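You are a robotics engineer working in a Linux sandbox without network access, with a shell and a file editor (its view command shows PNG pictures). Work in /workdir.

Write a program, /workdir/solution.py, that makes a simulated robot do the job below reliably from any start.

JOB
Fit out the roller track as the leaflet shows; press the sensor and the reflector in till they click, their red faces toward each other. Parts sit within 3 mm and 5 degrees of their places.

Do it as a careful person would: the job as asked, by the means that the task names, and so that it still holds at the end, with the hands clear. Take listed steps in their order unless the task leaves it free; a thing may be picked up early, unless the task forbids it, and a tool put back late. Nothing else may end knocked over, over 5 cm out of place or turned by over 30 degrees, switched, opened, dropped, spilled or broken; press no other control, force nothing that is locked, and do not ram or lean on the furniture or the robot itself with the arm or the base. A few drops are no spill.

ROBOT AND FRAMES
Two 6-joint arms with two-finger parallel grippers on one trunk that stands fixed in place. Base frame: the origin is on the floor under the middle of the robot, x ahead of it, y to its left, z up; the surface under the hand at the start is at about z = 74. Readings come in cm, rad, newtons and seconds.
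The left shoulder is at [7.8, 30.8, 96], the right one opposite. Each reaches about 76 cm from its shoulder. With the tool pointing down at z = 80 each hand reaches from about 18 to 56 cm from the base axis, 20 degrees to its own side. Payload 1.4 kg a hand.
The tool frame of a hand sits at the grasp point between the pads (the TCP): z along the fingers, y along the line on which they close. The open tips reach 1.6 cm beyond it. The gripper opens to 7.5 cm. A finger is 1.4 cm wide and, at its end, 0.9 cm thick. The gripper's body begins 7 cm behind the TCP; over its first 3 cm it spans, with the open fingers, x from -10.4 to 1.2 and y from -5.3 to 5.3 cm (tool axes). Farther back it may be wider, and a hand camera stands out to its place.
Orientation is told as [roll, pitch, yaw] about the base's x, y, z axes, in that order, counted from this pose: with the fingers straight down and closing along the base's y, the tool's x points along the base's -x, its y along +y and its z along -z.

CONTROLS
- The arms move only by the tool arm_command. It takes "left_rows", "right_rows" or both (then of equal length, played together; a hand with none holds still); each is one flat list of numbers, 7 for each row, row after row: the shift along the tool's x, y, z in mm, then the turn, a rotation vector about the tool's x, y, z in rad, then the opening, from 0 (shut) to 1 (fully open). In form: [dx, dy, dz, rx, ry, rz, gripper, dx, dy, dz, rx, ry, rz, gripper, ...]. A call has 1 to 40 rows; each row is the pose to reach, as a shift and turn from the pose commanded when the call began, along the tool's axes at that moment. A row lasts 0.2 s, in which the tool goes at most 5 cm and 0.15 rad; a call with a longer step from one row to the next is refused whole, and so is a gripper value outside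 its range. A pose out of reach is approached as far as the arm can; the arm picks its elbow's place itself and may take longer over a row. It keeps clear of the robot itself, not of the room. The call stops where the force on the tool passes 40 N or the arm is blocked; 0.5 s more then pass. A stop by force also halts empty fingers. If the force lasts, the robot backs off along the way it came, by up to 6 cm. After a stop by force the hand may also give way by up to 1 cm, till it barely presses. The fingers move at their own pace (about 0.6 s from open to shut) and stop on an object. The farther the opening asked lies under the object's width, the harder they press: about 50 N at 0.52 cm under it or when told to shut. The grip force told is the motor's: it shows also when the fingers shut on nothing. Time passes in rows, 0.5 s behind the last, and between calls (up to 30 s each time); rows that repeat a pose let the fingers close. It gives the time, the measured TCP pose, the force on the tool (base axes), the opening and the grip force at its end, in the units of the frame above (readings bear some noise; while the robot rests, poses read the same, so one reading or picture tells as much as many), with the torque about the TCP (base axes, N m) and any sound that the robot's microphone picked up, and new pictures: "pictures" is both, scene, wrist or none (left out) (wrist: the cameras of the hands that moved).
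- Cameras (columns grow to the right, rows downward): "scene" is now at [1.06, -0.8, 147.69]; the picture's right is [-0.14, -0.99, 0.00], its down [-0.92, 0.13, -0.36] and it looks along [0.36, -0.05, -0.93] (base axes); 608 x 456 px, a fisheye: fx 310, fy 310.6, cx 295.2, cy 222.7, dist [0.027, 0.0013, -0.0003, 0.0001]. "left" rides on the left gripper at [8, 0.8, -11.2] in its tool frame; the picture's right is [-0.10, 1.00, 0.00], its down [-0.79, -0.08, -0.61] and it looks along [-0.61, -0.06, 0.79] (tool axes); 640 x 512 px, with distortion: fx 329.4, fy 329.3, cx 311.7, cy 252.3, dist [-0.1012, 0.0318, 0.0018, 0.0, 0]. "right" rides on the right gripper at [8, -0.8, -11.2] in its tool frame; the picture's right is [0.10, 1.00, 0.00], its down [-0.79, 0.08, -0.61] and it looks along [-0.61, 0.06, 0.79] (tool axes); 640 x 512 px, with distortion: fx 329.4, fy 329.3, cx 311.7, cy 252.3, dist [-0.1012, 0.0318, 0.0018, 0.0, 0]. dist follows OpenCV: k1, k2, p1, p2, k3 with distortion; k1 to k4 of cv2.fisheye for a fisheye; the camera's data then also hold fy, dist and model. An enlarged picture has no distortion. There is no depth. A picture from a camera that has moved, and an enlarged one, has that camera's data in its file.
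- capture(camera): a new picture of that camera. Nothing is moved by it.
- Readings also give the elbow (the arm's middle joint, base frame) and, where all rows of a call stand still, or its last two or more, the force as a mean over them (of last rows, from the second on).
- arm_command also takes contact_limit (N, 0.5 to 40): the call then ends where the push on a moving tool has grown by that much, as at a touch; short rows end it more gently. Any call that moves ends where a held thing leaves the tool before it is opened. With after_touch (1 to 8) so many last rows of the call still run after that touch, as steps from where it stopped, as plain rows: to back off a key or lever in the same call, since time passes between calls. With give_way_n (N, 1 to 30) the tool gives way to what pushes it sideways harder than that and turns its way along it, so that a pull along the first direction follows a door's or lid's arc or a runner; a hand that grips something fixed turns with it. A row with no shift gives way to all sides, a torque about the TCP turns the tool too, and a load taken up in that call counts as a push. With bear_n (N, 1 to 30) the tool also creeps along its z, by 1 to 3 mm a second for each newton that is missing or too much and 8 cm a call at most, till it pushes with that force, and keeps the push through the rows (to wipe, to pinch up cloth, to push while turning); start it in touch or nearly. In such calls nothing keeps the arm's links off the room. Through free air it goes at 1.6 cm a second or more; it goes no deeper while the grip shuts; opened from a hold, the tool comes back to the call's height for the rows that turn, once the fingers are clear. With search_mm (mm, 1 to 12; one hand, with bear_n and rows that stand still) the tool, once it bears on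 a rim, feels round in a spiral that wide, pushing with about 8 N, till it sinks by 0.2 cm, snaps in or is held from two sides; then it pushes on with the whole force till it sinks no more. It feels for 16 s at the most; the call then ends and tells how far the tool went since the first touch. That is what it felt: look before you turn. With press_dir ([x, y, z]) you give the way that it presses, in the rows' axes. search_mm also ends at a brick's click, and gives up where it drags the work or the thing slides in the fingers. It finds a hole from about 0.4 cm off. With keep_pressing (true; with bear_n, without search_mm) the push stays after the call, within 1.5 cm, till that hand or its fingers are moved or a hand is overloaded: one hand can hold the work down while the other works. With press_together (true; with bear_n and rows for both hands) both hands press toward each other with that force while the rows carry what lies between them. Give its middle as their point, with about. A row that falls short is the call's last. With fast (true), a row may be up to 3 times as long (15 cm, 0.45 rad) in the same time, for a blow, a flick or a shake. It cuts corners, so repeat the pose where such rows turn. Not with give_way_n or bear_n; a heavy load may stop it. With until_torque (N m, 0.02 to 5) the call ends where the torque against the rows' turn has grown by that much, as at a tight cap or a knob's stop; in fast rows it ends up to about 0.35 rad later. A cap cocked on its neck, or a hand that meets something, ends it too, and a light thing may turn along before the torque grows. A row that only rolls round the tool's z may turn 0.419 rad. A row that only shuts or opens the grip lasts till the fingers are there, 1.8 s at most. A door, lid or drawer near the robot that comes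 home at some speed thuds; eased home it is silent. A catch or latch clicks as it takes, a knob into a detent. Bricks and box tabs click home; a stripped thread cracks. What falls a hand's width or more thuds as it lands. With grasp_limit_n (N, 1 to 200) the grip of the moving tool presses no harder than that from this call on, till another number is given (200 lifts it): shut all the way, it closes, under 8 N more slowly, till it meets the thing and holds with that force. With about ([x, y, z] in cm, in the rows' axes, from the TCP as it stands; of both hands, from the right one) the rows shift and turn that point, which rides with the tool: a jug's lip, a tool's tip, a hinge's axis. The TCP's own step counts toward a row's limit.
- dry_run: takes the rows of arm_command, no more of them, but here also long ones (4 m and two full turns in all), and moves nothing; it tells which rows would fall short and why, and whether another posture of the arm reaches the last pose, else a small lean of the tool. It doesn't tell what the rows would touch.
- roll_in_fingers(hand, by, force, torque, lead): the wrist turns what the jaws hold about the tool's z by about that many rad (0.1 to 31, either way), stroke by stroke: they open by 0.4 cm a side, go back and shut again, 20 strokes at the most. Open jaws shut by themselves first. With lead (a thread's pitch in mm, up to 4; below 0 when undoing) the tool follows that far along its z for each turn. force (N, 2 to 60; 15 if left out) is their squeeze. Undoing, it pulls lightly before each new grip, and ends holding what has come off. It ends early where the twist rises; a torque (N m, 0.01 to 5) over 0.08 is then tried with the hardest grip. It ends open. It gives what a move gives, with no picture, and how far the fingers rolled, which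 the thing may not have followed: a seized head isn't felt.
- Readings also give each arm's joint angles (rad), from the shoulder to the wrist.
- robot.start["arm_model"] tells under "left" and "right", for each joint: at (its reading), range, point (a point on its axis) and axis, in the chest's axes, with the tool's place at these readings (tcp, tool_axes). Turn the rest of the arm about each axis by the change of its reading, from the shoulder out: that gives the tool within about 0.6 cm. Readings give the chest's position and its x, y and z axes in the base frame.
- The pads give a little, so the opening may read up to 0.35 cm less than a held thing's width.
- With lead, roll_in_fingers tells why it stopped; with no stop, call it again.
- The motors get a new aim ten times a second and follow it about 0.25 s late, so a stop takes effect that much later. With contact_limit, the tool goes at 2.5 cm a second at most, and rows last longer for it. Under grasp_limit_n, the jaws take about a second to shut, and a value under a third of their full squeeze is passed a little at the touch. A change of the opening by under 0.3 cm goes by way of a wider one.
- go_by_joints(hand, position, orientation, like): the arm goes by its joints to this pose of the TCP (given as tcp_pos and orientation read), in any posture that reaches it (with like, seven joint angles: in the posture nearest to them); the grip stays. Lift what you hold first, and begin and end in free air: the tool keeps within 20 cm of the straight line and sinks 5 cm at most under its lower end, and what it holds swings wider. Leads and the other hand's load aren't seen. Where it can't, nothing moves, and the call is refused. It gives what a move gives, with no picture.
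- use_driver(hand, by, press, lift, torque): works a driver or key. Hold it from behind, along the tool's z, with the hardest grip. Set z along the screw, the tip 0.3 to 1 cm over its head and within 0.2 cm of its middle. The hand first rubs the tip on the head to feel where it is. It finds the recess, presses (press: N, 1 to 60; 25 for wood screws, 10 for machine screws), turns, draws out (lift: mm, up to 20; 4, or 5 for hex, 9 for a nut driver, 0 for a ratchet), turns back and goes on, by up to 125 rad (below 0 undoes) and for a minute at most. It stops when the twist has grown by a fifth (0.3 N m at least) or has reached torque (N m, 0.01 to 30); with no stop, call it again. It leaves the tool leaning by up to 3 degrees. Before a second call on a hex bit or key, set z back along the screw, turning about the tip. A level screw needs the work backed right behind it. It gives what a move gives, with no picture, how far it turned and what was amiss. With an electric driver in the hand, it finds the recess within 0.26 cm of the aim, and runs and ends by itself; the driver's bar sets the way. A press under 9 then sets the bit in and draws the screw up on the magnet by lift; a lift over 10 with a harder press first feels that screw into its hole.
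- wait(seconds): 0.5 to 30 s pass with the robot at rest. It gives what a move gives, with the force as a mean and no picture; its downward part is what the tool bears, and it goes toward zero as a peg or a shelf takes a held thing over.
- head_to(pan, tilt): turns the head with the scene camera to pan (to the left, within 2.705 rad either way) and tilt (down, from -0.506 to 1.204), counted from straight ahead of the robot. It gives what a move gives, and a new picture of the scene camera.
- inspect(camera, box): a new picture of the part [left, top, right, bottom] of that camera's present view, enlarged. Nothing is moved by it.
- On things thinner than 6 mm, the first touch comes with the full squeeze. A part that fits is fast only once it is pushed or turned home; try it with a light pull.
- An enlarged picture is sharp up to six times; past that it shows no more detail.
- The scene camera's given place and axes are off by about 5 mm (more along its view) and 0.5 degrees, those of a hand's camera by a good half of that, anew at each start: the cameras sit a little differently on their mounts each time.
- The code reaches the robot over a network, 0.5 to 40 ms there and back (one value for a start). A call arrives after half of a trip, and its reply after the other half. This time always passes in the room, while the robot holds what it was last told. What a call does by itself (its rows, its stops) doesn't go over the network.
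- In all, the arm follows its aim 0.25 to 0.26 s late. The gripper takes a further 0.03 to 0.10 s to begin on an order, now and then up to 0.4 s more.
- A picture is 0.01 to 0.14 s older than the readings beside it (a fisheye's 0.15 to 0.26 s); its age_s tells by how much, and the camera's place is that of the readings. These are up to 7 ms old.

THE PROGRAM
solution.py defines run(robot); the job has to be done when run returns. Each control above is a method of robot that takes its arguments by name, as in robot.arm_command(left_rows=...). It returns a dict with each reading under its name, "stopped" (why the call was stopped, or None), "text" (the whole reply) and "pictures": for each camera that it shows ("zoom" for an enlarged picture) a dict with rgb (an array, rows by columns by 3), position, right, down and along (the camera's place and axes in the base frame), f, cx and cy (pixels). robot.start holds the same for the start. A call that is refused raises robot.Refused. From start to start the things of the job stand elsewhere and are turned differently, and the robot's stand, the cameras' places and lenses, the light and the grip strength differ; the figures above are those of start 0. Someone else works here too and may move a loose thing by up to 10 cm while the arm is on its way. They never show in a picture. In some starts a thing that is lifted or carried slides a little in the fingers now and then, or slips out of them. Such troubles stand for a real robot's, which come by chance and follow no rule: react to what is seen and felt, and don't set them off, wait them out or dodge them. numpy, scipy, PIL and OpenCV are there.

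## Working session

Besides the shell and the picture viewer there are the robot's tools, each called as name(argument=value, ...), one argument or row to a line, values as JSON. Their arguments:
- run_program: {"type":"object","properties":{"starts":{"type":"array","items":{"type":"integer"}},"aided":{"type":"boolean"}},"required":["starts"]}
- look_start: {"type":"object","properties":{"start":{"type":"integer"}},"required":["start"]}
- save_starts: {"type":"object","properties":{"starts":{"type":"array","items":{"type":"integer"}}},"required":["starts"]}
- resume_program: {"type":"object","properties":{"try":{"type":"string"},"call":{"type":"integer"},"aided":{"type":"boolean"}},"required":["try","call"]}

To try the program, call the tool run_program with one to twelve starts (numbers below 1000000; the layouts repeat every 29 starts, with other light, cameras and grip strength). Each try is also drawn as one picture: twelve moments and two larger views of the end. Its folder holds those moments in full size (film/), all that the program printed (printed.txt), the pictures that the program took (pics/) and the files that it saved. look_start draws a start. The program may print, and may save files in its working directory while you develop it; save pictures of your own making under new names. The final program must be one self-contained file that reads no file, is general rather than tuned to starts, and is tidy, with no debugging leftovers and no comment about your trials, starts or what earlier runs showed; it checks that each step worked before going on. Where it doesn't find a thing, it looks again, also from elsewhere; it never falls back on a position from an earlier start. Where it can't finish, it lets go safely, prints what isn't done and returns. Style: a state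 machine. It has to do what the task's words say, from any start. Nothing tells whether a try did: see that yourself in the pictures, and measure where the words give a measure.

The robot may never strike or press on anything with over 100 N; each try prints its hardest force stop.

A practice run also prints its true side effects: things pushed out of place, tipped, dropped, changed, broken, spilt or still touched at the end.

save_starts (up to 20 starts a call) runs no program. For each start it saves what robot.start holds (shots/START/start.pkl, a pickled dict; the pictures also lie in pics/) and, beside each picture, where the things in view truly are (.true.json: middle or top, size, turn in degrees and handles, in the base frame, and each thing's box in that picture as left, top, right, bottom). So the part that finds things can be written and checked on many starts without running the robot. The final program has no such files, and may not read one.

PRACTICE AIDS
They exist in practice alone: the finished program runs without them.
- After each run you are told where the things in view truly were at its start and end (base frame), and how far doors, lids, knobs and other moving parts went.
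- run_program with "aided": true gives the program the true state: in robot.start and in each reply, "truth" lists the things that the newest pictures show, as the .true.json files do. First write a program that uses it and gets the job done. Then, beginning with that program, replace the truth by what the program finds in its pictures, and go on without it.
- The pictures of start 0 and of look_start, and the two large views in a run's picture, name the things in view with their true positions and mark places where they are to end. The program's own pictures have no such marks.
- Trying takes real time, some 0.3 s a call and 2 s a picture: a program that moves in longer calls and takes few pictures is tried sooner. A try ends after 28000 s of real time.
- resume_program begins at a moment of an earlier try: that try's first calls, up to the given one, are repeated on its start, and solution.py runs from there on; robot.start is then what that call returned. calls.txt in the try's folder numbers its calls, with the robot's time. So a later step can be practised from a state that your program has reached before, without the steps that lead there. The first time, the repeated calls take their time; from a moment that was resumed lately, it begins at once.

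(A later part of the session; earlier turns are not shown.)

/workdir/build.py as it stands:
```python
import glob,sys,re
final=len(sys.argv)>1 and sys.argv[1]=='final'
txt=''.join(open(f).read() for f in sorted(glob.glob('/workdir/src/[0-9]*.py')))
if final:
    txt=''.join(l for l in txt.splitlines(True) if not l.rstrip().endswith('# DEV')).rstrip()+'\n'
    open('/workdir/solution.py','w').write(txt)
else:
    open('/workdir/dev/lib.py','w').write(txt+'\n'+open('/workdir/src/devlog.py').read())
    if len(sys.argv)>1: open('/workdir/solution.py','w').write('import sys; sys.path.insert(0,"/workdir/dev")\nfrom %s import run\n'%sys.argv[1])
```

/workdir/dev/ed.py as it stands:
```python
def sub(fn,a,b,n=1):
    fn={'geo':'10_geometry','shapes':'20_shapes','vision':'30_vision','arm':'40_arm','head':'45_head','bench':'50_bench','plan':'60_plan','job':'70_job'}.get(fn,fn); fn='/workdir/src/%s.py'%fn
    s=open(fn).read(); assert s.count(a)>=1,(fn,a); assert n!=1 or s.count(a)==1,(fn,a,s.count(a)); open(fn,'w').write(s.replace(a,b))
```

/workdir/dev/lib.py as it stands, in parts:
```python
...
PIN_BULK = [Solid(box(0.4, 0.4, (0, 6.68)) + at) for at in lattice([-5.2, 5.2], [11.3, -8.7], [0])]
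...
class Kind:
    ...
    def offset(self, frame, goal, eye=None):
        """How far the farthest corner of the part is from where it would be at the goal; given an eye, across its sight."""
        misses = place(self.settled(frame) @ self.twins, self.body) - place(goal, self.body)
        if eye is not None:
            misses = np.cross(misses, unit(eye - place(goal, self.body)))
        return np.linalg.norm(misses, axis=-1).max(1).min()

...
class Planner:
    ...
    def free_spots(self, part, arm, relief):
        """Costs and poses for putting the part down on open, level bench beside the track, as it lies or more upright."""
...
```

```bash
cd /workdir && for d in runs/02[7-9]* runs/03* runs/04[0-6]*; do [ -f $d/log.txt ] || continue; awk -v d=$(basename $d) '/MOVE/{n++} /slipped out/{s=s" "n":"$4"_"$5} END{if(s) print d, n, s}' $d/log.txt; done; ls -d runs/02[7-9]* runs/03* runs/04[0-6]* | wc -l
```

```text
030_start32 14  1:steel_roller
030_start33 15  7:steel_roller
030_start60 18  9:steel_roller 11:steel_roller 14:side_guide
033_start63 16  8:steel_roller
033_start72 15  4:steel_roller 8:steel_roller
036_start89 17  5:steel_roller 13:side_guide
038_start28 15  6:steel_roller
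041_start44 15  8:steel_roller
046_start44 16  6:steel_roller
100
```

```bash
cd /workdir/dev && python - <<'E'
from ed import sub
sub('plan','''            for cost, frame in berths + self.free_spots(part, arm, relief):
''','''            for cost, frame in berths + [spot for spot in self.free_spots(part, arm, relief) if kind.offset(spot[1], part.pose) > 1.5]:
''')
E
cd .. && python build.py go
cp -r src /tmp/src_ctx13a
```

```text
(no output)
```

run_program(
  starts=[218,230,203,204,205,206,207,208,209,210,211,212],
)

```text
start 218: the program ran to its end; ended at 1429 s after 748 calls; force stops 0; side effects: none; picture: runs/048_start218/film.png
truly, at the start (base frame, cm): steel roller middle [38.0, 5.5, 75.1], turned 28.0 degrees; steel roller middle [43.8, 27.9, 75.7], turned -3.0 degrees; brake roller middle [70.2, 31.3, 75.1], turned 15.0 degrees; steel roller middle [45.5, 39.4, 75.7], turned -90.0 degrees; steel roller middle [74.1, 42.7, 75.1], turned 82.0 degrees; brake roller middle [50.5, 50.3, 75.1], turned 98.0 degrees; steel roller middle [51.6, 26.5, 75.6], turned 2.0 degrees; side guide middle [51.0, -22.3, 74.9], turned 1.0 degrees; side guide middle [56.8, -27.0, 74.9], turned -6.0 degrees; end stop middle [59.7, -34.8, 77.6], turned -90.0 degrees; light sensor middle [39.8, -41.2, 76.1], turned 165.0 degrees; reflector middle [70.3, -40.6, 76.4], turned 76.0 degrees
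truly, at the end (base frame, cm): steel roller middle [49.8, -7.0, 78.5], turned -90.0 degrees; steel roller middle [49.7, 5.0, 78.5], turned -90.0 degrees; brake roller middle [49.7, 9.0, 78.5], turned 90.0 degrees; steel roller middle [49.7, 17.0, 78.5], turned -90.0 degrees; steel roller middle [49.8, 13.0, 78.5], turned 90.0 degrees; brake roller middle [49.6, -3.0, 78.5], turned 90.0 degrees; steel roller middle [49.7, 1.0, 78.5], turned 90.0 degrees; side guide middle [54.9, 5.0, 80.4], turned 90.0 degrees; side guide middle [44.5, 5.1, 80.4], turned 90.0 degrees; end stop middle [49.6, -10.6, 79.8], turned -90.0 degrees; light sensor middle [42.0, -7.0, 81.5], turned -90.0 degrees; reflector middle [57.0, -7.0, 81.8], turned -90.0 degrees; solenoid valve middle [23.5, -60.0, 76.3], turned -90.0 degrees; solenoid valve middle [23.5, -68.0, 76.3], turned -90.0 degrees; blanking block middle [33.5, -60.0, 75.7], turned -90.0 degrees; solenoid valve middle [33.5, -68.0, 76.3], turned -90.0 degrees
Setback: the steel roller slipped out of the fingers.
Setback: the steel roller is not where it was seen.
Setback: the reflector is hard to see in the hand.
Setback: the reflector is hard to see in the hand.
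Setback: the reflector did not go in.
Setback: the reflector is hard to see in the hand.
The roller track is fitted out.

start 230: the program ran to its end; ended at 1374 s after 742 calls; force stops 0; side effects: none; picture: runs/048_start230/film.png
truly, at the start (base frame, cm): steel roller middle [46.3, 24.3, 75.1], turned -163.0 degrees; steel roller middle [22.1, 43.8, 75.1], turned 4.0 degrees; brake roller middle [32.4, 36.8, 75.7], turned -72.0 degrees; steel roller middle [34.2, 25.9, 75.9], turned 5.0 degrees; steel roller middle [48.4, 53.9, 75.4], turned -51.0 degrees; brake roller middle [59.1, 43.5, 75.1], turned 44.0 degrees; steel roller middle [42.9, 44.4, 75.7], turned -90.0 degrees; side guide middle [39.1, -18.9, 74.9], turned 0.0 degrees; side guide middle [38.7, -22.1, 74.9], turned -1.0 degrees; end stop middle [44.7, -29.8, 77.6], turned -90.0 degrees; light sensor middle [29.6, -25.0, 75.5], turned -1.0 degrees; reflector middle [31.4, -13.2, 76.4], turned -76.0 degrees; leaflet middle [59.2, 7.1, 87.3], turned -90.0 degrees
truly, at the end (base frame, cm): steel roller middle [34.7, 10.0, 78.5], turned -90.0 degrees; steel roller middle [34.7, 17.9, 78.5], turned 90.0 degrees; brake roller middle [34.7, 2.0, 78.5], turned -90.0 degrees; steel roller middle [34.7, 6.0, 78.5], turned 90.0 degrees; steel roller middle [34.7, 22.0, 78.5], turned -90.0 degrees; brake roller middle [34.7, 14.0, 78.5], turned 90.0 degrees; steel roller middle [34.7, -2.0, 78.5], turned -90.0 degrees; side guide middle [39.9, 10.1, 80.4], turned 90.0 degrees; side guide middle [29.5, 10.1, 80.4], turned 90.0 degrees; end stop middle [34.6, -5.5, 79.8], turned -90.0 degrees; light sensor middle [27.0, -2.0, 81.5], turned -90.0 degrees; reflector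 middle [42.0, -2.0, 81.8], turned -90.0 degrees; solenoid valve middle [8.5, -55.0, 76.3], turned -90.0 degrees; solenoid valve middle [8.5, -63.0, 76.3], turned -90.0 degrees; blanking block middle [18.5, -55.0, 75.7], turned -90.0 degrees; solenoid valve middle [18.5, -63.0, 76.3], turned -90.0 degrees
Setback: the side guide does not sit right.
The roller track is fitted out.

start 203: the program ran to its end; ended at 1073 s after 583 calls; force stops 0; side effects: none; picture: runs/048_start203/film.png
truly, at the start (base frame, cm): steel roller middle [35.5, 14.8, 75.7], turned -90.0 degrees; steel roller middle [35.5, 35.0, 75.1], turned -111.0 degrees; brake roller middle [47.5, 32.6, 75.6], turned 32.0 degrees; steel roller middle [41.7, -4.2, 75.9], turned 169.0 degrees; steel roller middle [57.3, 14.8, 75.4], turned -73.0 degrees; brake roller middle [26.7, 8.6, 75.1], turned 3.0 degrees; steel roller middle [48.6, 16.1, 75.7], turned -11.0 degrees; side guide middle [43.8, -38.7, 74.9], turned 0.0 degrees; side guide middle [40.9, -43.8, 74.9], turned 0.0 degrees; end stop middle [49.7, -49.8, 77.6], turned -90.0 degrees; light sensor middle [37.9, -34.4, 76.1], turned -129.0 degrees; reflector middle [49.0, -32.8, 76.4], turned 150.0 degrees; leaflet middle [62.5, -11.7, 87.3], turned -91.0 degrees; pallet box middle [35.5, 45.6, 75.8], turned -90.0 degrees
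truly, at the end (base frame, cm): steel roller middle [39.8, -22.0, 78.5], turned -90.0 degrees; steel roller middle [39.7, 1.9, 78.5], turned -90.0 degrees; brake roller middle [39.7, -6.0, 78.5], turned 90.0 degrees; steel roller middle [39.8, -14.0, 78.5], turned 90.0 degrees; steel roller middle [39.8, -2.0, 78.5], turned -90.0 degrees; brake roller middle [39.7, -18.1, 78.5], turned -90.0 degrees; steel roller middle [39.8, -10.0, 78.5], turned 90.0 degrees; side guide middle [44.9, -10.0, 80.4], turned 90.0 degrees; side guide middle [34.5, -10.0, 80.4], turned 90.0 degrees; end stop middle [39.8, -25.6, 79.8], turned -90.0 degrees; light sensor middle [32.0, -22.0, 81.5], turned -90.0 degrees; reflector middle [47.0, -22.0, 81.8], turned -91.0 degrees; solenoid valve middle [13.5, -75.0, 76.3], turned -90.0 degrees; blanking block middle [23.5, -75.0, 75.7], turned -90.0 degrees; solenoid valve middle [13.5, -83.0, 76.3], turned -90.0 degrees; pallet box middle [35.5, 56.0, 75.8], turned -90.0 degrees
The roller track is fitted out.

start 204: the program ran to its end; ended at 769 s after 417 calls; force stops 0; side effects: none; picture: runs/048_start204/film.png
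truly, at the start (base frame, cm): steel roller middle [45.3, 7.3, 75.9], turned -160.0 degrees; steel roller middle [60.6, 34.5, 75.5], turned -110.0 degrees; brake roller middle [40.1, 55.9, 75.1], turned 97.0 degrees; steel roller middle [47.1, 34.2, 75.7], turned -28.0 degrees; steel roller middle [69.6, 45.1, 75.1], turned 122.0 degrees; brake roller middle [32.2, 12.3, 75.1], turned -7.0 degrees; steel roller middle [55.0, 42.1, 75.7], turned 89.0 degrees; side guide middle [45.8, -16.5, 74.9], turned 0.0 degrees; side guide middle [51.4, -21.6, 74.9], turned 0.0 degrees; end stop middle [54.7, -29.8, 77.6], turned -90.0 degrees; light sensor middle [50.6, -12.1, 76.1], turned -94.0 degrees; reflector middle [43.7, -6.1, 77.2], turned 30.0 degrees; blanking block middle [28.5, -55.0, 75.7], turned -90.0 degrees; solenoid valve middle [38.5, -59.0, 76.3], turned -90.0 degrees; solenoid valve middle [28.5, -63.0, 76.3], turned -90.0 degrees; pallet box middle [40.5, 65.6, 75.8], turned -90.0 degrees
truly, at the end (base frame, cm): steel roller middle [44.7, 22.0, 78.5], turned -90.0 degrees; steel roller middle [44.8, 10.0, 78.5], turned -90.0 degrees; brake roller middle [44.7, 2.0, 78.5], turned 90.0 degrees; steel roller middle [44.7, 6.0, 78.5], turned -90.0 degrees; steel roller middle [44.8, 18.0, 78.5], turned 90.0 degrees; brake roller middle [44.8, 14.1, 78.5], turned 90.0 degrees; steel roller middle [44.7, -2.0, 78.5], turned 90.0 degrees; side guide middle [50.0, -19.2, 74.9], turned -1.0 degrees; side guide middle [51.4, -21.6, 74.9], turned 0.0 degrees; end stop middle [54.7, -29.8, 77.6], turned -90.0 degrees; light sensor middle [50.6, -12.1, 76.1], turned -94.0 degrees; reflector middle [46.0, -29.9, 77.3], turned -90.0 degrees; solenoid valve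 middle [18.5, -55.0, 76.3], turned -90.0 degrees; solenoid valve middle [18.5, -63.0, 76.3], turned -90.0 degrees; blanking block middle [28.5, -55.0, 75.7], turned -90.0 degrees; solenoid valve middle [28.5, -63.0, 76.3], turned -90.0 degrees
Setback: the side guide is not where it was seen.
Setback: no side guide can be gripped.
Setback: no side guide can be gripped.
Giving up: no side guide can be gripped.
Not fitted: 2 x side guide, 1 x end stop, 1 x sensor, 1 x reflector.

start 205: the program ran to its end; ended at 1305 s after 673 calls; force stops 0; side effects: none; picture: runs/048_start205/film.png
truly, at the start (base frame, cm): steel roller middle [50.9, 3.3, 75.9], turned 153.0 degrees; steel roller middle [55.7, 40.3, 75.1], turned 63.0 degrees; brake roller middle [66.7, 23.2, 75.1], turned 1.0 degrees; steel roller middle [45.4, 15.3, 75.1], turned -101.0 degrees; steel roller middle [42.4, 39.9, 75.1], turned -97.0 degrees; brake roller middle [53.3, 24.8, 75.7], turned -101.0 degrees; steel roller middle [57.9, -2.2, 75.9], turned -13.0 degrees; side guide middle [53.5, -31.1, 74.9], turned -1.0 degrees; side guide middle [55.4, -34.8, 74.9], turned -1.0 degrees; end stop middle [59.7, -44.8, 77.6], turned -90.0 degrees; light sensor middle [44.1, -53.1, 76.1], turned 59.0 degrees; reflector middle [49.5, -40.6, 76.4], turned 150.0 degrees; pallet box middle [45.5, 50.6, 75.8], turned -90.0 degrees; solenoid valve middle [23.5, -70.0, 76.3], turned -90.0 degrees; pallet box middle [45.5, 55.8, 75.8], turned -90.0 degrees; blanking block middle [33.5, -70.0, 75.7], turned -90.0 degrees
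truly, at the end (base frame, cm): steel roller middle [49.8, 2.9, 78.5], turned -90.0 degrees; steel roller middle [49.8, 6.9, 78.5], turned 90.0 degrees; brake roller middle [49.7, -1.0, 78.5], turned 90.0 degrees; steel roller middle [49.8, -17.0, 78.5], turned -90.0 degrees; steel roller middle [49.8, -5.1, 78.5], turned -90.0 degrees; brake roller middle [49.8, -13.0, 78.5], turned -90.0 degrees; steel roller middle [49.8, -9.1, 78.5], turned 90.0 degrees; side guide middle [44.5, -5.0, 80.4], turned 90.0 degrees; side guide middle [54.9, -5.0, 80.4], turned 90.0 degrees; end stop middle [49.6, -20.6, 79.8], turned -90.0 degrees; light sensor middle [42.0, -17.0, 81.5], turned -90.0 degrees; reflector middle [57.0, -17.0, 81.8], turned -90.0 degrees; solenoid valve middle [23.5, -70.0, 76.3], turned -90.0 degrees; solenoid valve middle [23.5, -78.0, 76.3], turned -90.0 degrees; blanking block middle [33.5, -70.0, 75.7], turned -90.0 degrees; solenoid valve middle [33.5, -78.0, 76.3], turned -90.0 degrees
The roller track is fitted out.

start 206: the program ran to its end; ended at 1020 s after 570 calls; force stops 0; side effects: none; picture: runs/048_start206/film.png
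truly, at the start (base frame, cm): steel roller middle [34.9, 2.8, 75.9], turned 15.0 degrees; steel roller middle [31.1, 43.1, 75.6], turned -176.0 degrees; brake roller middle [28.9, 19.3, 75.1], turned -72.0 degrees; steel roller middle [30.5, 34.4, 75.7], turned -90.0 degrees; steel roller middle [42.1, 41.6, 75.7], turned -172.0 degrees; brake roller middle [48.5, 15.9, 75.1], turned 174.0 degrees; steel roller middle [58.7, 37.2, 75.1], turned 172.0 degrees; side guide middle [41.6, -26.5, 74.9], turned 0.0 degrees; side guide middle [45.9, -32.1, 74.9], turned -172.0 degrees; end stop middle [44.7, -39.8, 77.6], turned -90.0 degrees; light sensor middle [52.4, -45.5, 76.1], turned -74.0 degrees; reflector middle [28.3, -45.2, 76.4], turned -80.0 degrees; leaflet middle [59.2, -1.8, 87.3], turned -91.0 degrees; pallet box middle [30.5, 55.6, 75.8], turned -90.0 degrees
truly, at the end (base frame, cm): steel roller middle [34.7, -12.1, 78.5], turned 90.0 degrees; steel roller middle [34.7, 0.0, 78.5], turned 90.0 degrees; brake roller middle [34.6, 4.0, 78.5], turned -90.0 degrees; steel roller middle [34.7, 8.0, 78.5], turned -90.0 degrees; steel roller middle [34.6, 11.9, 78.5], turned -90.0 degrees; brake roller middle [34.7, -8.0, 78.5], turned 90.0 degrees; steel roller middle [34.7, -4.0, 78.5], turned -90.0 degrees; side guide middle [39.9, 0.0, 80.4], turned 90.0 degrees; side guide middle [29.5, 0.0, 80.4], turned -90.0 degrees; end stop middle [34.7, -15.6, 79.8], turned -90.0 degrees; light sensor middle [27.0, -12.0, 81.5], turned -90.0 degrees; reflector middle [42.0, -12.0, 81.8], turned -90.0 degrees; solenoid valve middle [8.5, -65.0, 76.3], turned -90.0 degrees; blanking block middle [18.5, -65.0, 75.7], turned -90.0 degrees; solenoid valve middle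 [8.5, -73.0, 76.3], turned -90.0 degrees; solenoid valve middle [18.5, -73.0, 76.3], turned -90.0 degrees
The roller track is fitted out.

start 207: the program ran to its end; ended at 1009 s after 567 calls; force stops 0; side effects: none; picture: runs/048_start207/film.png
truly, at the start (base frame, cm): steel roller middle [35.5, 24.8, 75.7], turned -90.0 degrees; steel roller middle [39.3, 43.2, 75.1], turned 92.0 degrees; brake roller middle [63.1, 33.2, 75.1], turned -155.0 degrees; steel roller middle [33.8, 16.4, 75.9], turned -77.0 degrees; steel roller middle [57.5, 42.5, 75.1], turned -99.0 degrees; brake roller middle [46.6, 21.5, 75.6], turned 0.0 degrees; steel roller middle [33.4, 47.3, 75.1], turned -88.0 degrees; side guide middle [42.9, -27.9, 74.9], turned 2.0 degrees; side guide middle [41.3, -32.6, 74.9], turned 1.0 degrees; end stop middle [49.7, -39.8, 77.6], turned -90.0 degrees; light sensor middle [60.8, -42.6, 76.1], turned 161.0 degrees; reflector middle [50.9, -14.1, 76.4], turned -99.0 degrees; blanking block middle [23.5, -65.0, 75.7], turned -90.0 degrees; solenoid valve middle [33.5, -69.0, 76.3], turned -90.0 degrees; solenoid valve middle [23.5, -73.0, 76.3], turned -90.0 degrees; leaflet middle [63.6, -2.5, 87.3], turned -90.0 degrees
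truly, at the end (base frame, cm): steel roller middle [39.7, -4.0, 78.5], turned -90.0 degrees; steel roller middle [39.8, -12.0, 78.5], turned 90.0 degrees; brake roller middle [39.6, 4.0, 78.5], turned -90.0 degrees; steel roller middle [39.7, 8.0, 78.5], turned -90.0 degrees; steel roller middle [39.8, 11.9, 78.5], turned -90.0 degrees; brake roller middle [39.7, -8.1, 78.5], turned 90.0 degrees; steel roller middle [39.7, 0.0, 78.5], turned -90.0 degrees; side guide middle [44.9, 0.0, 80.4], turned 90.0 degrees; side guide middle [34.5, 0.0, 80.4], turned 90.0 degrees; end stop middle [39.6, -15.6, 79.8], turned -89.0 degrees; light sensor middle [32.0, -12.0, 81.5], turned -91.0 degrees; reflector middle [47.0, -12.0, 81.8], turned -90.0 degrees; solenoid valve middle [13.5, -65.0, 76.3], turned -90.0 degrees; solenoid valve middle [13.5, -73.0, 76.3], turned -90.0 degrees; blanking block middle [23.5, -65.0, 75.7], turned -90.0 degrees; solenoid valve middle [23.5, -73.0, 76.3], turned -90.0 degrees
The roller track is fitted out.

start 208: the program ran to its end; ended at 1212 s after 652 calls; force stops 0; side effects: none; picture: runs/048_start208/film.png
truly, at the start (base frame, cm): steel roller middle [36.2, 17.7, 75.8], turned 151.0 degrees; steel roller middle [26.4, 45.0, 75.1], turned 88.0 degrees; brake roller middle [51.9, 35.2, 75.4], turned -74.0 degrees; steel roller middle [30.5, 34.4, 75.7], turned -90.0 degrees; steel roller middle [48.3, 22.5, 75.7], turned 110.0 degrees; brake roller middle [35.9, 43.1, 75.6], turned 172.0 degrees; steel roller middle [33.6, 4.9, 75.9], turned 154.0 degrees; side guide middle [41.7, -27.4, 74.9], turned -4.0 degrees; side guide middle [50.5, -33.8, 74.9], turned -6.0 degrees; end stop middle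 [44.7, -39.8, 77.6], turned -90.0 degrees; light sensor middle [36.4, -10.7, 76.9], turned -79.0 degrees; reflector middle [34.3, -46.6, 76.4], turned -143.0 degrees; leaflet middle [56.4, -2.6, 87.3], turned -90.0 degrees
truly, at the end (base frame, cm): steel roller middle [34.6, 12.0, 78.5], turned 90.0 degrees; steel roller middle [34.6, 0.0, 78.5], turned 90.0 degrees; brake roller middle [34.7, -8.1, 78.5], turned -90.0 degrees; steel roller middle [34.6, -4.0, 78.5], turned -90.0 degrees; steel roller middle [34.7, 8.0, 78.5], turned 90.0 degrees; brake roller middle [34.8, 4.0, 78.5], turned 90.0 degrees; steel roller middle [34.7, -12.0, 78.5], turned -90.0 degrees; side guide middle [29.5, 0.0, 80.4], turned 90.0 degrees; side guide middle [39.9, 0.0, 80.4], turned 90.0 degrees; end stop middle [34.6, -15.6, 79.8], turned -90.0 degrees; light sensor middle [27.0, -12.0, 81.5], turned -91.0 degrees; reflector middle [42.0, -12.0, 81.8], turned -90.0 degrees; solenoid valve middle [8.5, -65.0, 76.3], turned -90.0 degrees; blanking block middle [18.5, -65.0, 75.7], turned -90.0 degrees; solenoid valve middle [8.5, -73.0, 76.3], turned -90.0 degrees; solenoid valve middle [18.5, -73.0, 76.3], turned -90.0 degrees
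The roller track is fitted out.

start 209: the program ran to its end; ended at 982 s after 545 calls; force stops 0; side effects: none; picture: runs/048_start209/film.png
truly, at the start (base frame, cm): steel roller middle [26.6, 14.7, 75.1], turned -176.0 degrees; steel roller middle [33.0, 48.4, 75.1], turned -110.0 degrees; brake roller middle [39.6, -5.4, 75.9], turned 152.0 degrees; steel roller middle [60.2, 28.5, 75.1], turned -11.0 degrees; steel roller middle [43.1, 43.6, 75.5], turned 139.0 degrees; brake roller middle [33.8, 31.8, 75.7], turned 1.0 degrees; steel roller middle [38.5, 19.8, 75.1], turned -89.0 degrees; side guide middle [50.7, -28.6, 74.9], turned 2.0 degrees; side guide middle [41.9, -34.1, 74.9], turned 4.0 degrees; end stop middle [49.7, -39.8, 77.6], turned -90.0 degrees; light sensor middle [28.6, -42.5, 76.1], turned 31.0 degrees; reflector middle [31.2, -28.5, 76.4], turned 113.0 degrees; leaflet middle [62.6, -3.1, 87.3], turned -89.0 degrees
truly, at the end (base frame, cm): steel roller middle [39.8, -12.0, 78.5], turned 90.0 degrees; steel roller middle [39.8, 7.9, 78.5], turned -90.0 degrees; brake roller middle [39.8, -8.0, 78.5], turned 90.0 degrees; steel roller middle [39.7, 12.0, 78.5], turned 90.0 degrees; steel roller middle [39.7, -4.1, 78.5], turned 90.0 degrees; brake roller middle [39.7, 3.9, 78.5], turned 90.0 degrees; steel roller middle [39.7, -0.1, 78.5], turned -90.0 degrees; side guide middle [44.9, 0.0, 80.4], turned 90.0 degrees; side guide middle [34.5, 0.0, 80.4], turned 90.0 degrees; end stop middle [39.8, -15.6, 79.8], turned -90.0 degrees; light sensor middle [32.0, -12.0, 81.5], turned -91.0 degrees; reflector middle [47.0, -12.0, 81.8], turned -90.0 degrees; solenoid valve middle [13.5, -65.0, 76.3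], turned -90.0 degrees; solenoid valve middle [13.5, -73.0, 76.3], turned -90.0 degrees; blanking block middle [23.5, -65.0, 75.7], turned -90.0 degrees; solenoid valve middle [23.5, -73.0, 76.3], turned -90.0 degrees
The roller track is fitted out.

start 210: the program ran to its end; ended at 1236 s after 652 calls; force stops 0; side effects: none; picture: runs/048_start210/film.png
truly, at the start (base frame, cm): steel roller middle [36.3, 42.5, 75.6], turned 162.0 degrees; steel roller middle [70.2, 27.2, 75.1], turned 162.0 degrees; brake roller middle [38.3, 19.7, 75.1], turned 80.0 degrees; steel roller middle [40.5, 34.4, 75.7], turned -90.0 degrees; steel roller middle [52.6, 43.9, 75.4], turned 132.0 degrees; brake roller middle [46.9, 16.8, 75.9], turned 180.0 degrees; steel roller middle [54.0, 28.0, 75.7], turned 0.0 degrees; side guide middle [51.2, -27.7, 74.9], turned 1.0 degrees; side guide middle [50.2, -32.8, 74.9], turned 6.0 degrees; end stop middle [54.7, -39.8, 77.6], turned -90.0 degrees; light sensor middle [34.3, -13.0, 76.1], turned -134.0 degrees; reflector middle [32.9, -41.4, 76.4], turned -133.0 degrees; blanking block middle [28.5, -65.0, 75.7], turned -90.0 degrees; solenoid valve middle [18.5, -65.0, 76.3], turned -90.0 degrees; pallet box middle [40.5, 55.6, 75.8], turned -90.0 degrees; solenoid valve middle [38.5, -69.0, 76.3], turned -90.0 degrees
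truly, at the end (base frame, cm): steel roller middle [44.7, -4.0, 78.5], turned 90.0 degrees; steel roller middle [44.8, -12.0, 78.5], turned -90.0 degrees; brake roller middle [44.7, -8.0, 78.5], turned 90.0 degrees; steel roller middle [44.7, 12.0, 78.5], turned -90.0 degrees; steel roller middle [44.8, 0.0, 78.5], turned 90.0 degrees; brake roller middle [44.7, 4.0, 78.5], turned 90.0 degrees; steel roller middle [44.8, 8.0, 78.5], turned 90.0 degrees; side guide middle [39.5, 0.0, 80.4], turned 90.0 degrees; side guide middle [49.9, 0.1, 80.4], turned 90.0 degrees; end stop middle [44.7, -15.6, 79.8], turned -90.0 degrees; light sensor middle [37.0, -12.0, 81.5], turned -90.0 degrees; reflector middle [52.0, -12.0, 81.8], turned -90.0 degrees; solenoid valve middle [18.5, -65.0, 76.3], turned -90.0 degrees; solenoid valve middle [18.5, -73.0, 76.3], turned -90.0 degrees; blanking block middle [28.5, -65.0, 75.7], turned -90.0 degrees; solenoid valve middle [28.5, -73.0, 76.3], turned -90.0 degrees
Setback: the steel roller is not where it was seen.
Setback: the reflector did not go in.
The roller track is fitted out.

start 211: the program ran to its end; ended at 1084 s after 586 calls; force stops 0; side effects: none; picture: runs/048_start211/film.png
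truly, at the start (base frame, cm): steel roller middle [34.1, 11.3, 75.1], turned 2.0 degrees; steel roller middle [37.1, 41.4, 75.1], turned 88.0 degrees; brake roller middle [63.5, 22.1, 75.1], turned -134.0 degrees; steel roller middle [47.7, 37.8, 75.6], turned 9.0 degrees; steel roller middle [53.4, 25.5, 75.7], turned -17.0 degrees; brake roller middle [43.1, -6.9, 75.9], turned 171.0 degrees; steel roller middle [47.3, 14.2, 75.1], turned 107.0 degrees; side guide middle [47.0, -31.4, 74.9], turned 0.0 degrees; side guide middle [58.5, -38.8, 74.9], turned -8.0 degrees; end stop middle [54.7, -44.8, 77.6], turned -90.0 degrees; light sensor middle [38.5, -36.4, 76.1], turned -170.0 degrees; reflector middle [55.8, -16.1, 76.4], turned 101.0 degrees; blanking block middle [28.5, -70.0, 75.7], turned -90.0 degrees; solenoid valve middle [18.5, -70.0, 76.3], turned -90.0 degrees; solenoid valve middle [38.5, -74.0, 76.3], turned -90.0 degrees; solenoid valve middle [28.5, -78.0, 76.3], turned -90.0 degrees
truly, at the end (base frame, cm): steel roller middle [44.7, -9.0, 78.5], turned -90.0 degrees; steel roller middle [44.8, 3.0, 78.5], turned 90.0 degrees; brake roller middle [44.7, -13.1, 78.5], turned -90.0 degrees; steel roller middle [44.8, 7.0, 78.5], turned 90.0 degrees; steel roller middle [44.7, -5.1, 78.5], turned -90.0 degrees; brake roller middle [44.7, -1.0, 78.5], turned -90.0 degrees; steel roller middle [44.8, -17.0, 78.5], turned 90.0 degrees; side guide middle [49.9, -5.0, 80.4], turned 90.0 degrees; side guide middle [39.5, -5.0, 80.4], turned 90.0 degrees; end stop middle [44.7, -20.6, 79.8], turned -90.0 degrees; light sensor middle [37.0, -17.0, 81.5], turned -90.0 degrees; reflector middle [52.0, -17.0, 81.8], turned -91.0 degrees; solenoid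 valve middle [18.5, -70.0, 76.3], turned -90.0 degrees; solenoid valve middle [18.5, -78.0, 76.3], turned -90.0 degrees; blanking block middle [28.5, -70.0, 75.7], turned -90.0 degrees; solenoid valve middle [28.5, -78.0, 76.3], turned -90.0 degrees
The roller track is fitted out.

start 212: the program ran to its end; ended at 1033 s after 588 calls; force stops 0; side effects: none; picture: runs/048_start212/film.png
truly, at the start (base frame, cm): steel roller middle [30.7, 29.5, 75.4], turned 160.0 degrees; steel roller middle [37.1, 55.8, 75.1], turned -76.0 degrees; brake roller middle [55.6, 39.0, 75.5], turned 81.0 degrees; steel roller middle [62.5, 32.8, 75.1], turned -71.0 degrees; steel roller middle [45.4, 30.9, 75.6], turned -29.0 degrees; side guide middle [43.7, -17.2, 74.9], turned 0.0 degrees; side guide middle [47.3, -24.4, 74.9], turned -180.0 degrees; end stop middle [49.7, -29.8, 77.6], turned -90.0 degrees; light sensor middle [42.2, -6.7, 76.9], turned -41.0 degrees; reflector middle [49.2, -20.6, 76.4], turned -165.0 degrees; blanking block middle [23.5, -55.0, 75.7], turned -90.0 degrees; solenoid valve middle [33.5, -59.0, 76.3], turned -90.0 degrees; solenoid valve middle [23.5, -63.0, 76.3], turned -90.0 degrees; pallet box middle [35.5, 65.6, 75.8], turned -90.0 degrees; leaflet middle [62.5, 6.6, 87.3], turned -92.0 degrees
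truly, at the end (base frame, cm): steel roller middle [39.8, 9.9, 78.5], turned 90.0 degrees; steel roller middle [39.7, 21.9, 78.5], turned -90.0 degrees; brake roller middle [39.7, 2.0, 78.5], turned 90.0 degrees; steel roller middle [39.8, 17.9, 78.5], turned -90.0 degrees; steel roller middle [39.6, 6.0, 78.5], turned -90.0 degrees; brake roller middle [39.6, 14.0, 78.5], turned -90.0 degrees; steel roller middle [39.7, -2.0, 78.5], turned -90.0 degrees; side guide middle [34.5, 10.0, 80.4], turned 90.0 degrees; side guide middle [44.9, 10.0, 80.4], turned -90.0 degrees; end stop middle [39.6, -5.5, 79.8], turned -90.0 degrees; light sensor middle [32.0, -2.0, 81.5], turned -90.0 degrees; reflector middle [47.0, -2.0, 81.8], turned -90.0 degrees; solenoid valve middle [13.5, -55.0, 76.3], turned -90.0 degrees; solenoid valve middle [13.5, -63.0, 76.3], turned -90.0 degrees; blanking block middle [23.5, -55.0, 75.7], turned -90.0 degrees; solenoid valve middle [23.5, -63.0, 76.3], turned -90.0 degrees
The roller track is fitted out.
```

```bash
cd /workdir && dev/lg.sh '048_*' | cut -c1-150; sed -n '/^def guide_shape/,/^def /p' src/20_shapes.py; ls runs/048_start204/dbg | grep choose | tail -5
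```

```text
### 048_start203 == finish call 583 t 1073 real 1403
steel roller right from [2.0 7.1 1.9] to [24.1 -31.6 1.1] ASIDE cost 20.7 tilt 23/22 spin -6 pad [-3.3 0.0] depth 1.40 gap 0.25/1.30
     L35:  # PRECAUTION ('new grip', 
steel roller right from [2.0 7.1 1.9] to [24.1 -31.6 1.1] ASIDE cost 21.5 tilt 23/22 spin -6 pad [-3.3 0.0] depth 1.55 gap 0.25/1.30
sensor right from [-1.5 -23.3 2.6] to [-7.4 -10.7 6.2] cost 0.2 tilt 7/7 spin 0 pad [-0.0 0.0] depth 0.96 gap 1.30/0.80
     L839:  # PRECAUTION look at the reflector
### 048_start204 == finish call 417 t 768 real 1145
steel roller left from [0.6 -1.5 1.9] to [-4.2 29.1 1.7] ASIDE cost 15.9 tilt 22/22 spin 0 pad [-1.6 0.0] depth 1.75 gap 0.50/1.30
reflector right from [-1.1 -14.8 3.7] to [1.3 -38.5 1.8] ASIDE cost -0.8 tilt 7/7 spin 0 pad [0.0 -0.1] depth 0.88 gap 1.30/0.80
steel roller left from [25.0 36.4 1.1] to [0.0 9.3 4.5] cost 9.1 tilt 45/45 spin 0 pad [0.0 0.0] depth 1.40 gap 1.30/0.50
side guide right from [1.1 -25.2 1.0] to [-5.2 1.3 6.4] cost 2.7 tilt 7/7 spin 0 pad [0.0 -5.4] depth 1.20 gap 1.30/1.30
     L620:  # PRECAUTION ('seek', 
     L625:  # SETBACK the side guide is not where it was seen
     L632:  # SETBACK no side guide can be gripped
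     L638:  # SETBACK no side guide can be gripped
     L644:  # GIVE UP Traceback (most recent call last):
     L645:  File "/workdir/dev/lib.py", line 2177, in work
     L647:  File "/workdir/dev/lib.py", line 1920, in choose
     L650:  File "/workdir/dev/lib.py", line 1687, in setback
### 048_start205 == finish call 673 t 1305 real 1571
steel roller left from [1.2 9.6 1.9] to [-5.2 31.1 1.7] ASIDE cost 17.4 tilt 10/7 spin 6 pad [0.0 0.0] depth 1.25 gap 0.25/1.30
brake roller right from [0.0 5.3 4.5] to [0.0 -6.7 4.5] cost 18.9 tilt 15/15 spin 0 pad [0.0 0.0] depth 0.80 gap 1.30/1.30
brake roller left from [17.0 29.5 1.1] to [0.0 5.3 4.5] cost 16.4 tilt 29/22 spin 19 pad [0.0 0.0] depth 1.75 gap 0.25/1.30
steel roller right from [-4.4 21.6 1.2] to [0.0 -10.7 4.5] cost 8.3 tilt 37/37 spin 6 pad [0.0 0.0] depth 1.75 gap 0.80/0.50
steel roller left from [8.2 4.1 1.9] to [-4.2 29.1 1.7] ASIDE cost 55.3 tilt 15/7 spin -13 pad [5.1 0.0] depth 1.26 gap 0.10/1.30
### 048_start206 == finish call 570 t 1019 real 1364
steel roller left from [0.2 4.1 1.9] to [16.3 47.0 1.1] ASIDE cost 11.6 tilt 22/22 spin 0 pad [0.0 0.0] depth 1.75 gap 0.80/1.30
brake roller left from [13.8 17.2 1.1] to [0.0 -6.7 4.5] cost 17.2 tilt 21/7 spin -19 pad [-1.6 0.0] depth 1.55 gap 0.25/1.30
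     L154:  # PRECAUTION ('new grip', 
brake roller left from [13.8 17.2 1.1] to [0.0 -6.7 4.5] cost 15.9 tilt 15/7 spin -13 pad [-2.5 0.0] depth 1.55 gap 0.25/1.30
### 048_start207 == finish call 567 t 1009 real 1291
steel roller left from [-6.3 48.6 1.1] to [0.0 1.3 4.5] cost 7.2 tilt 10/7 spin 6 pad [0.0 0.0] depth 1.10 gap 0.50/0.50
     L353:  # PRECAUTION ('new grip', 
steel roller left from [-5.9 17.7 1.9] to [-7.1 47.0 1.1] ASIDE cost 12.7 tilt 7/0 spin -6 pad [2.5 0.0] depth 0.95 gap 0.80/0.80
### 048_start208 == finish call 652 t 1212 real 1559
steel roller left from [1.6 19.0 1.7] to [23.1 30.1 1.1] ASIDE cost 8.2 tilt 8/15 spin -6 pad [0.0 0.0] depth 1.10 gap 0.80/1.30
steel roller left from [-1.1 6.2 1.9] to [20.2 47.0 1.1] ASIDE cost 14.6 tilt 23/22 spin -6 pad [-0.8 0.0] depth 1.25 gap 0.50/1.30
     L93:  # PRECAUTION ('new grip', 
steel roller left from [-1.1 6.2 1.9] to [20.2 47.0 1.1] ASIDE cost 14.8 tilt 30/29 spin 0 pad [-0.8 0.0] depth 1.40 gap 0.50/1.30
sensor right from [2.1 -9.3 3.5] to [-4.0 -38.5 1.8] ASIDE cost 1.8 tilt 30/29 spin 0 pad [0.4 0.0] depth 2.07 gap 1.30/1.30
steel roller left from [13.8 23.9 1.4] to [0.0 9.3 4.5] cost 10.1 tilt 10/7 spin -6 pad [0.0 0.0] depth 1.55 gap 0.80/0.50
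### 048_start209 == finish call 545 t 982 real 1213
steel roller left from [-6.7 49.8 1.0] to [0.0 9.3 4.5] cost 16.3 tilt 38/37 spin 6 pad [3.3 0.0] depth 1.75 gap 0.25/0.50
sensor right from [-11.4 -41.0 2.6] to [-7.4 -10.7 6.2] cost 5.8 tilt 15/15 spin 0 pad [0.0 0.9] depth 2.10 gap 1.30/1.30
     L774:  # PRECAUTION look at the reflector
### 048_start210 == finish call 652 t 1236 real 1528
brake roller left from [-6.5 21.0 1.0] to [0.0 -6.7 4.5] cost 8.3 tilt 22/22 spin 0 pad [-1.6 0.0] depth 1.75 gap 0.80/1.30
steel roller left from [25.5 28.5 1.0] to [24.2 29.3 1.0] SWING -35 haul 6 cost 25.6 tilt 38/38 spin 0 pad [2.5 0.0] depth 1.70 gap 2.50/0.00
steel roller left from [18.6 29.7 1.1] to [0.0 -10.7 4.5] cost 5.6 tilt 29/29 spin 0 pad [0.0 0.0] depth 1.40 gap 1.30/0.50
     L465:  # PRECAUTION ('seek', 
     L470:  # SETBACK the steel roller is not where it was seen
steel roller left from [29.8 32.9 1.1] to [0.0 -10.7 4.5] cost 9.8 tilt 44/45 spin 0 pad [-0.8 0.0] depth 1.40 gap 1.30/0.50
sensor right from [-10.2 -12.0 2.6] to [-4.0 -38.5 1.8] ASIDE cost 7.2 tilt 30/29 spin 0 pad [-0.3 0.0] depth 1.91 gap 0.25/1.30
     L770:  # PRECAUTION ('seek', 
sensor right from [-10.2 -12.1 2.3] to [-4.0 -38.5 1.8] ASIDE cost 9.5 tilt 45/45 spin 0 pad [0.0 -0.2] depth 2.00 gap 1.30/1.30
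reflector right from [-11.8 -40.2 2.9] to [7.4 -10.7 6.2] cost 0.9 tilt 14/15 spin 0 pad [0.2 0.0] depth 0.90 gap 1.30/1.30
     L960:  # SETBACK the reflector did not go in
### 048_start211 == finish call 586 t 1084 real 1431
brake roller left from [-1.6 -0.6 1.9] to [0.0 5.3 4.5] cost 11.6 tilt 30/29 spin -6 pad [-1.6 0.0] depth 1.55 gap 0.50/1.30
steel roller right from [2.6 20.5 1.1] to [0.0 -10.7 4.5] cost 16.3 tilt 45/45 spin 0 pad [1.6 0.0] depth 1.55 gap 0.25/0.50
reflector right from [11.0 -9.9 2.9] to [1.3 -38.5 1.8] ASIDE cost 1.9 tilt 22/22 spin 0 pad [-0.2 0.0] depth 1.77 gap 1.30/1.30
     L778:  # PRECAUTION ('seek', 
reflector right from [11.0 -9.8 2.9] to [1.3 -38.5 1.8] ASIDE cost 6.0 tilt 22/22 spin 0 pad [-0.2 0.0] depth 1.77 gap 1.30/1.30
     L847:  # PRECAUTION look at the reflector
### 048_start212 == finish call 588 t 1033 real 1337
sensor right from [2.7 -15.1 3.5] to [-4.0 -38.5 1.8] ASIDE cost 6.7 tilt 29/29 spin 0 pad [0.0 0.1] depth 2.37 gap 0.50/1.30
steel roller left from [22.9 24.0 1.1] to [0.0 9.3 4.5] cost 15.7 tilt 26/22 spin -13 pad [1.6 0.0] depth 1.75 gap 0.80/0.50
### 048_start218 == finish call 748 t 1429 real 1792
brake roller left from [20.5 27.6 1.1] to [21.9 28.8 1.1] SWING -50 haul 3 cost 26.0 tilt 45/45 spin 0 pad [-2.2 0.0] depth 1.30 gap 2.50/0.00
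steel roller left from [-4.2 35.7 1.7] to [0.0 13.3 4.5] cost 3.6 tilt 7/7 spin 0 pad [0.0 0.0] depth 1.10 gap 1.30/1.30
     L287:  c200 l n3  at[-4.58 35.78 5.57] lag[-0.09 -0.13 1.02] w0.00 F[-0 0 1] stopped in row 3 (left hand): the held thing left the tool; the comm
     L289:  # SETBACK the steel roller slipped out of the fingers
steel roller left from [24.4 39.0 1.1] to [24.4 39.0 1.1] SWING 0 haul 5 cost 19.2 tilt 47/47 spin 0 pad [-2.9 0.0] depth 1.70 gap 1.30/0.00
steel roller left from [19.7 38.1 1.1] to [0.0 9.3 4.5] cost 8.4 tilt 44/45 spin 0 pad [0.0 0.0] depth 1.40 gap 1.30/0.50
     L534:  # PRECAUTION ('seek', 
     L538:  # SETBACK the steel roller is not where it was seen
steel roller left from [23.5 29.2 1.1] to [24.9 30.5 1.1] SWING -50 haul 2 cost 31.0 tilt 50/50 spin 0 pad [-2.2 0.0] depth 1.70 gap 2.50/0.00
     L550:  # PRECAUTION ('new grip', 
steel roller left from [24.4 29.2 1.6] to [25.8 30.4 1.6] SWING -50 haul 8 cost 27.2 tilt 51/51 spin 0 pad [-2.2 0.0] depth 1.70 gap 2.50/0.00
steel roller left from [18.9 29.8 1.1] to [0.0 9.3 4.5] cost 8.3 tilt 44/45 spin 0 pad [-0.8 0.0] depth 1.40 gap 1.30/0.50
reflector right from [20.7 -44.3 2.9] to [1.3 -38.5 1.8] ASIDE cost 8.6 tilt 45/45 spin 0 pad [-0.6 0.0] depth 1.51 gap 1.30/1.30
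reflector right from [1.4 -38.5 3.8] to [7.4 -10.7 6.2] cost 7.9 tilt 30/29 spin 0 pad [0.0 1.6] depth 2.62 gap 1.30/1.30
     L1032:  # SETBACK the reflector is hard to see in the hand
     L1040:  # SETBACK the reflector is hard to see in the hand
     L1061:  # SETBACK the reflector did not go in
     L1073:  # SETBACK the reflector is hard to see in the hand
### 048_start230 == finish call 742 t 1374 real 1627
steel roller left from [-0.5 17.2 1.9] to [-7.1 47.0 1.1] ASIDE cost 7.7 tilt 7/7 spin 0 pad [0.0 0.0] depth 1.10 gap 0.80/0.80
steel roller left from [-12.6 35.1 1.0] to [19.2 37.1 1.1] ASIDE cost 15.5 tilt 23/22 spin -6 pad [0.8 0.0] depth 1.40 gap 1.30/1.30
side guide right from [4.3 -27.7 1.0] to [5.2 1.3 6.4] cost 6.8 tilt 7/7 spin 0 pad [0.0 -4.2] depth 1.20 gap 0.25/1.30
     L676:  # SETBACK the side guide does not sit right
sensor right from [-5.0 -33.3 1.0] to [13.3 -26.9 1.0] ASIDE cost 18.8 tilt 8/7 spin -4 pad [2.7 0.0] depth 4.02 gap 1.30/1.30
sensor right from [13.5 -28.8 1.2] to [-4.0 -38.5 1.8] ASIDE cost 5.6 tilt 50/37 spin -1 pad [0.6 0.0] depth 2.15 gap 1.30/1.30
def guide_shape():
    body = Solid(box(0.805, 13.25, 0.9), box(0.36, 13.95, 0.9), paint="yellow")
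    holes = [Solid(*[ring(hole + z * Z, 0.29) for z in (-0.925, 0.925)], paint="dark") for hole in GUIDE_HOLES]
    return Shape([body] + holes, emphasis=X)


def stop_shape():
s0372_choose.pkl
s0382_choose.pkl
s0399_choose.pkl
s0408_choose.pkl
s0417_choose.pkl
```

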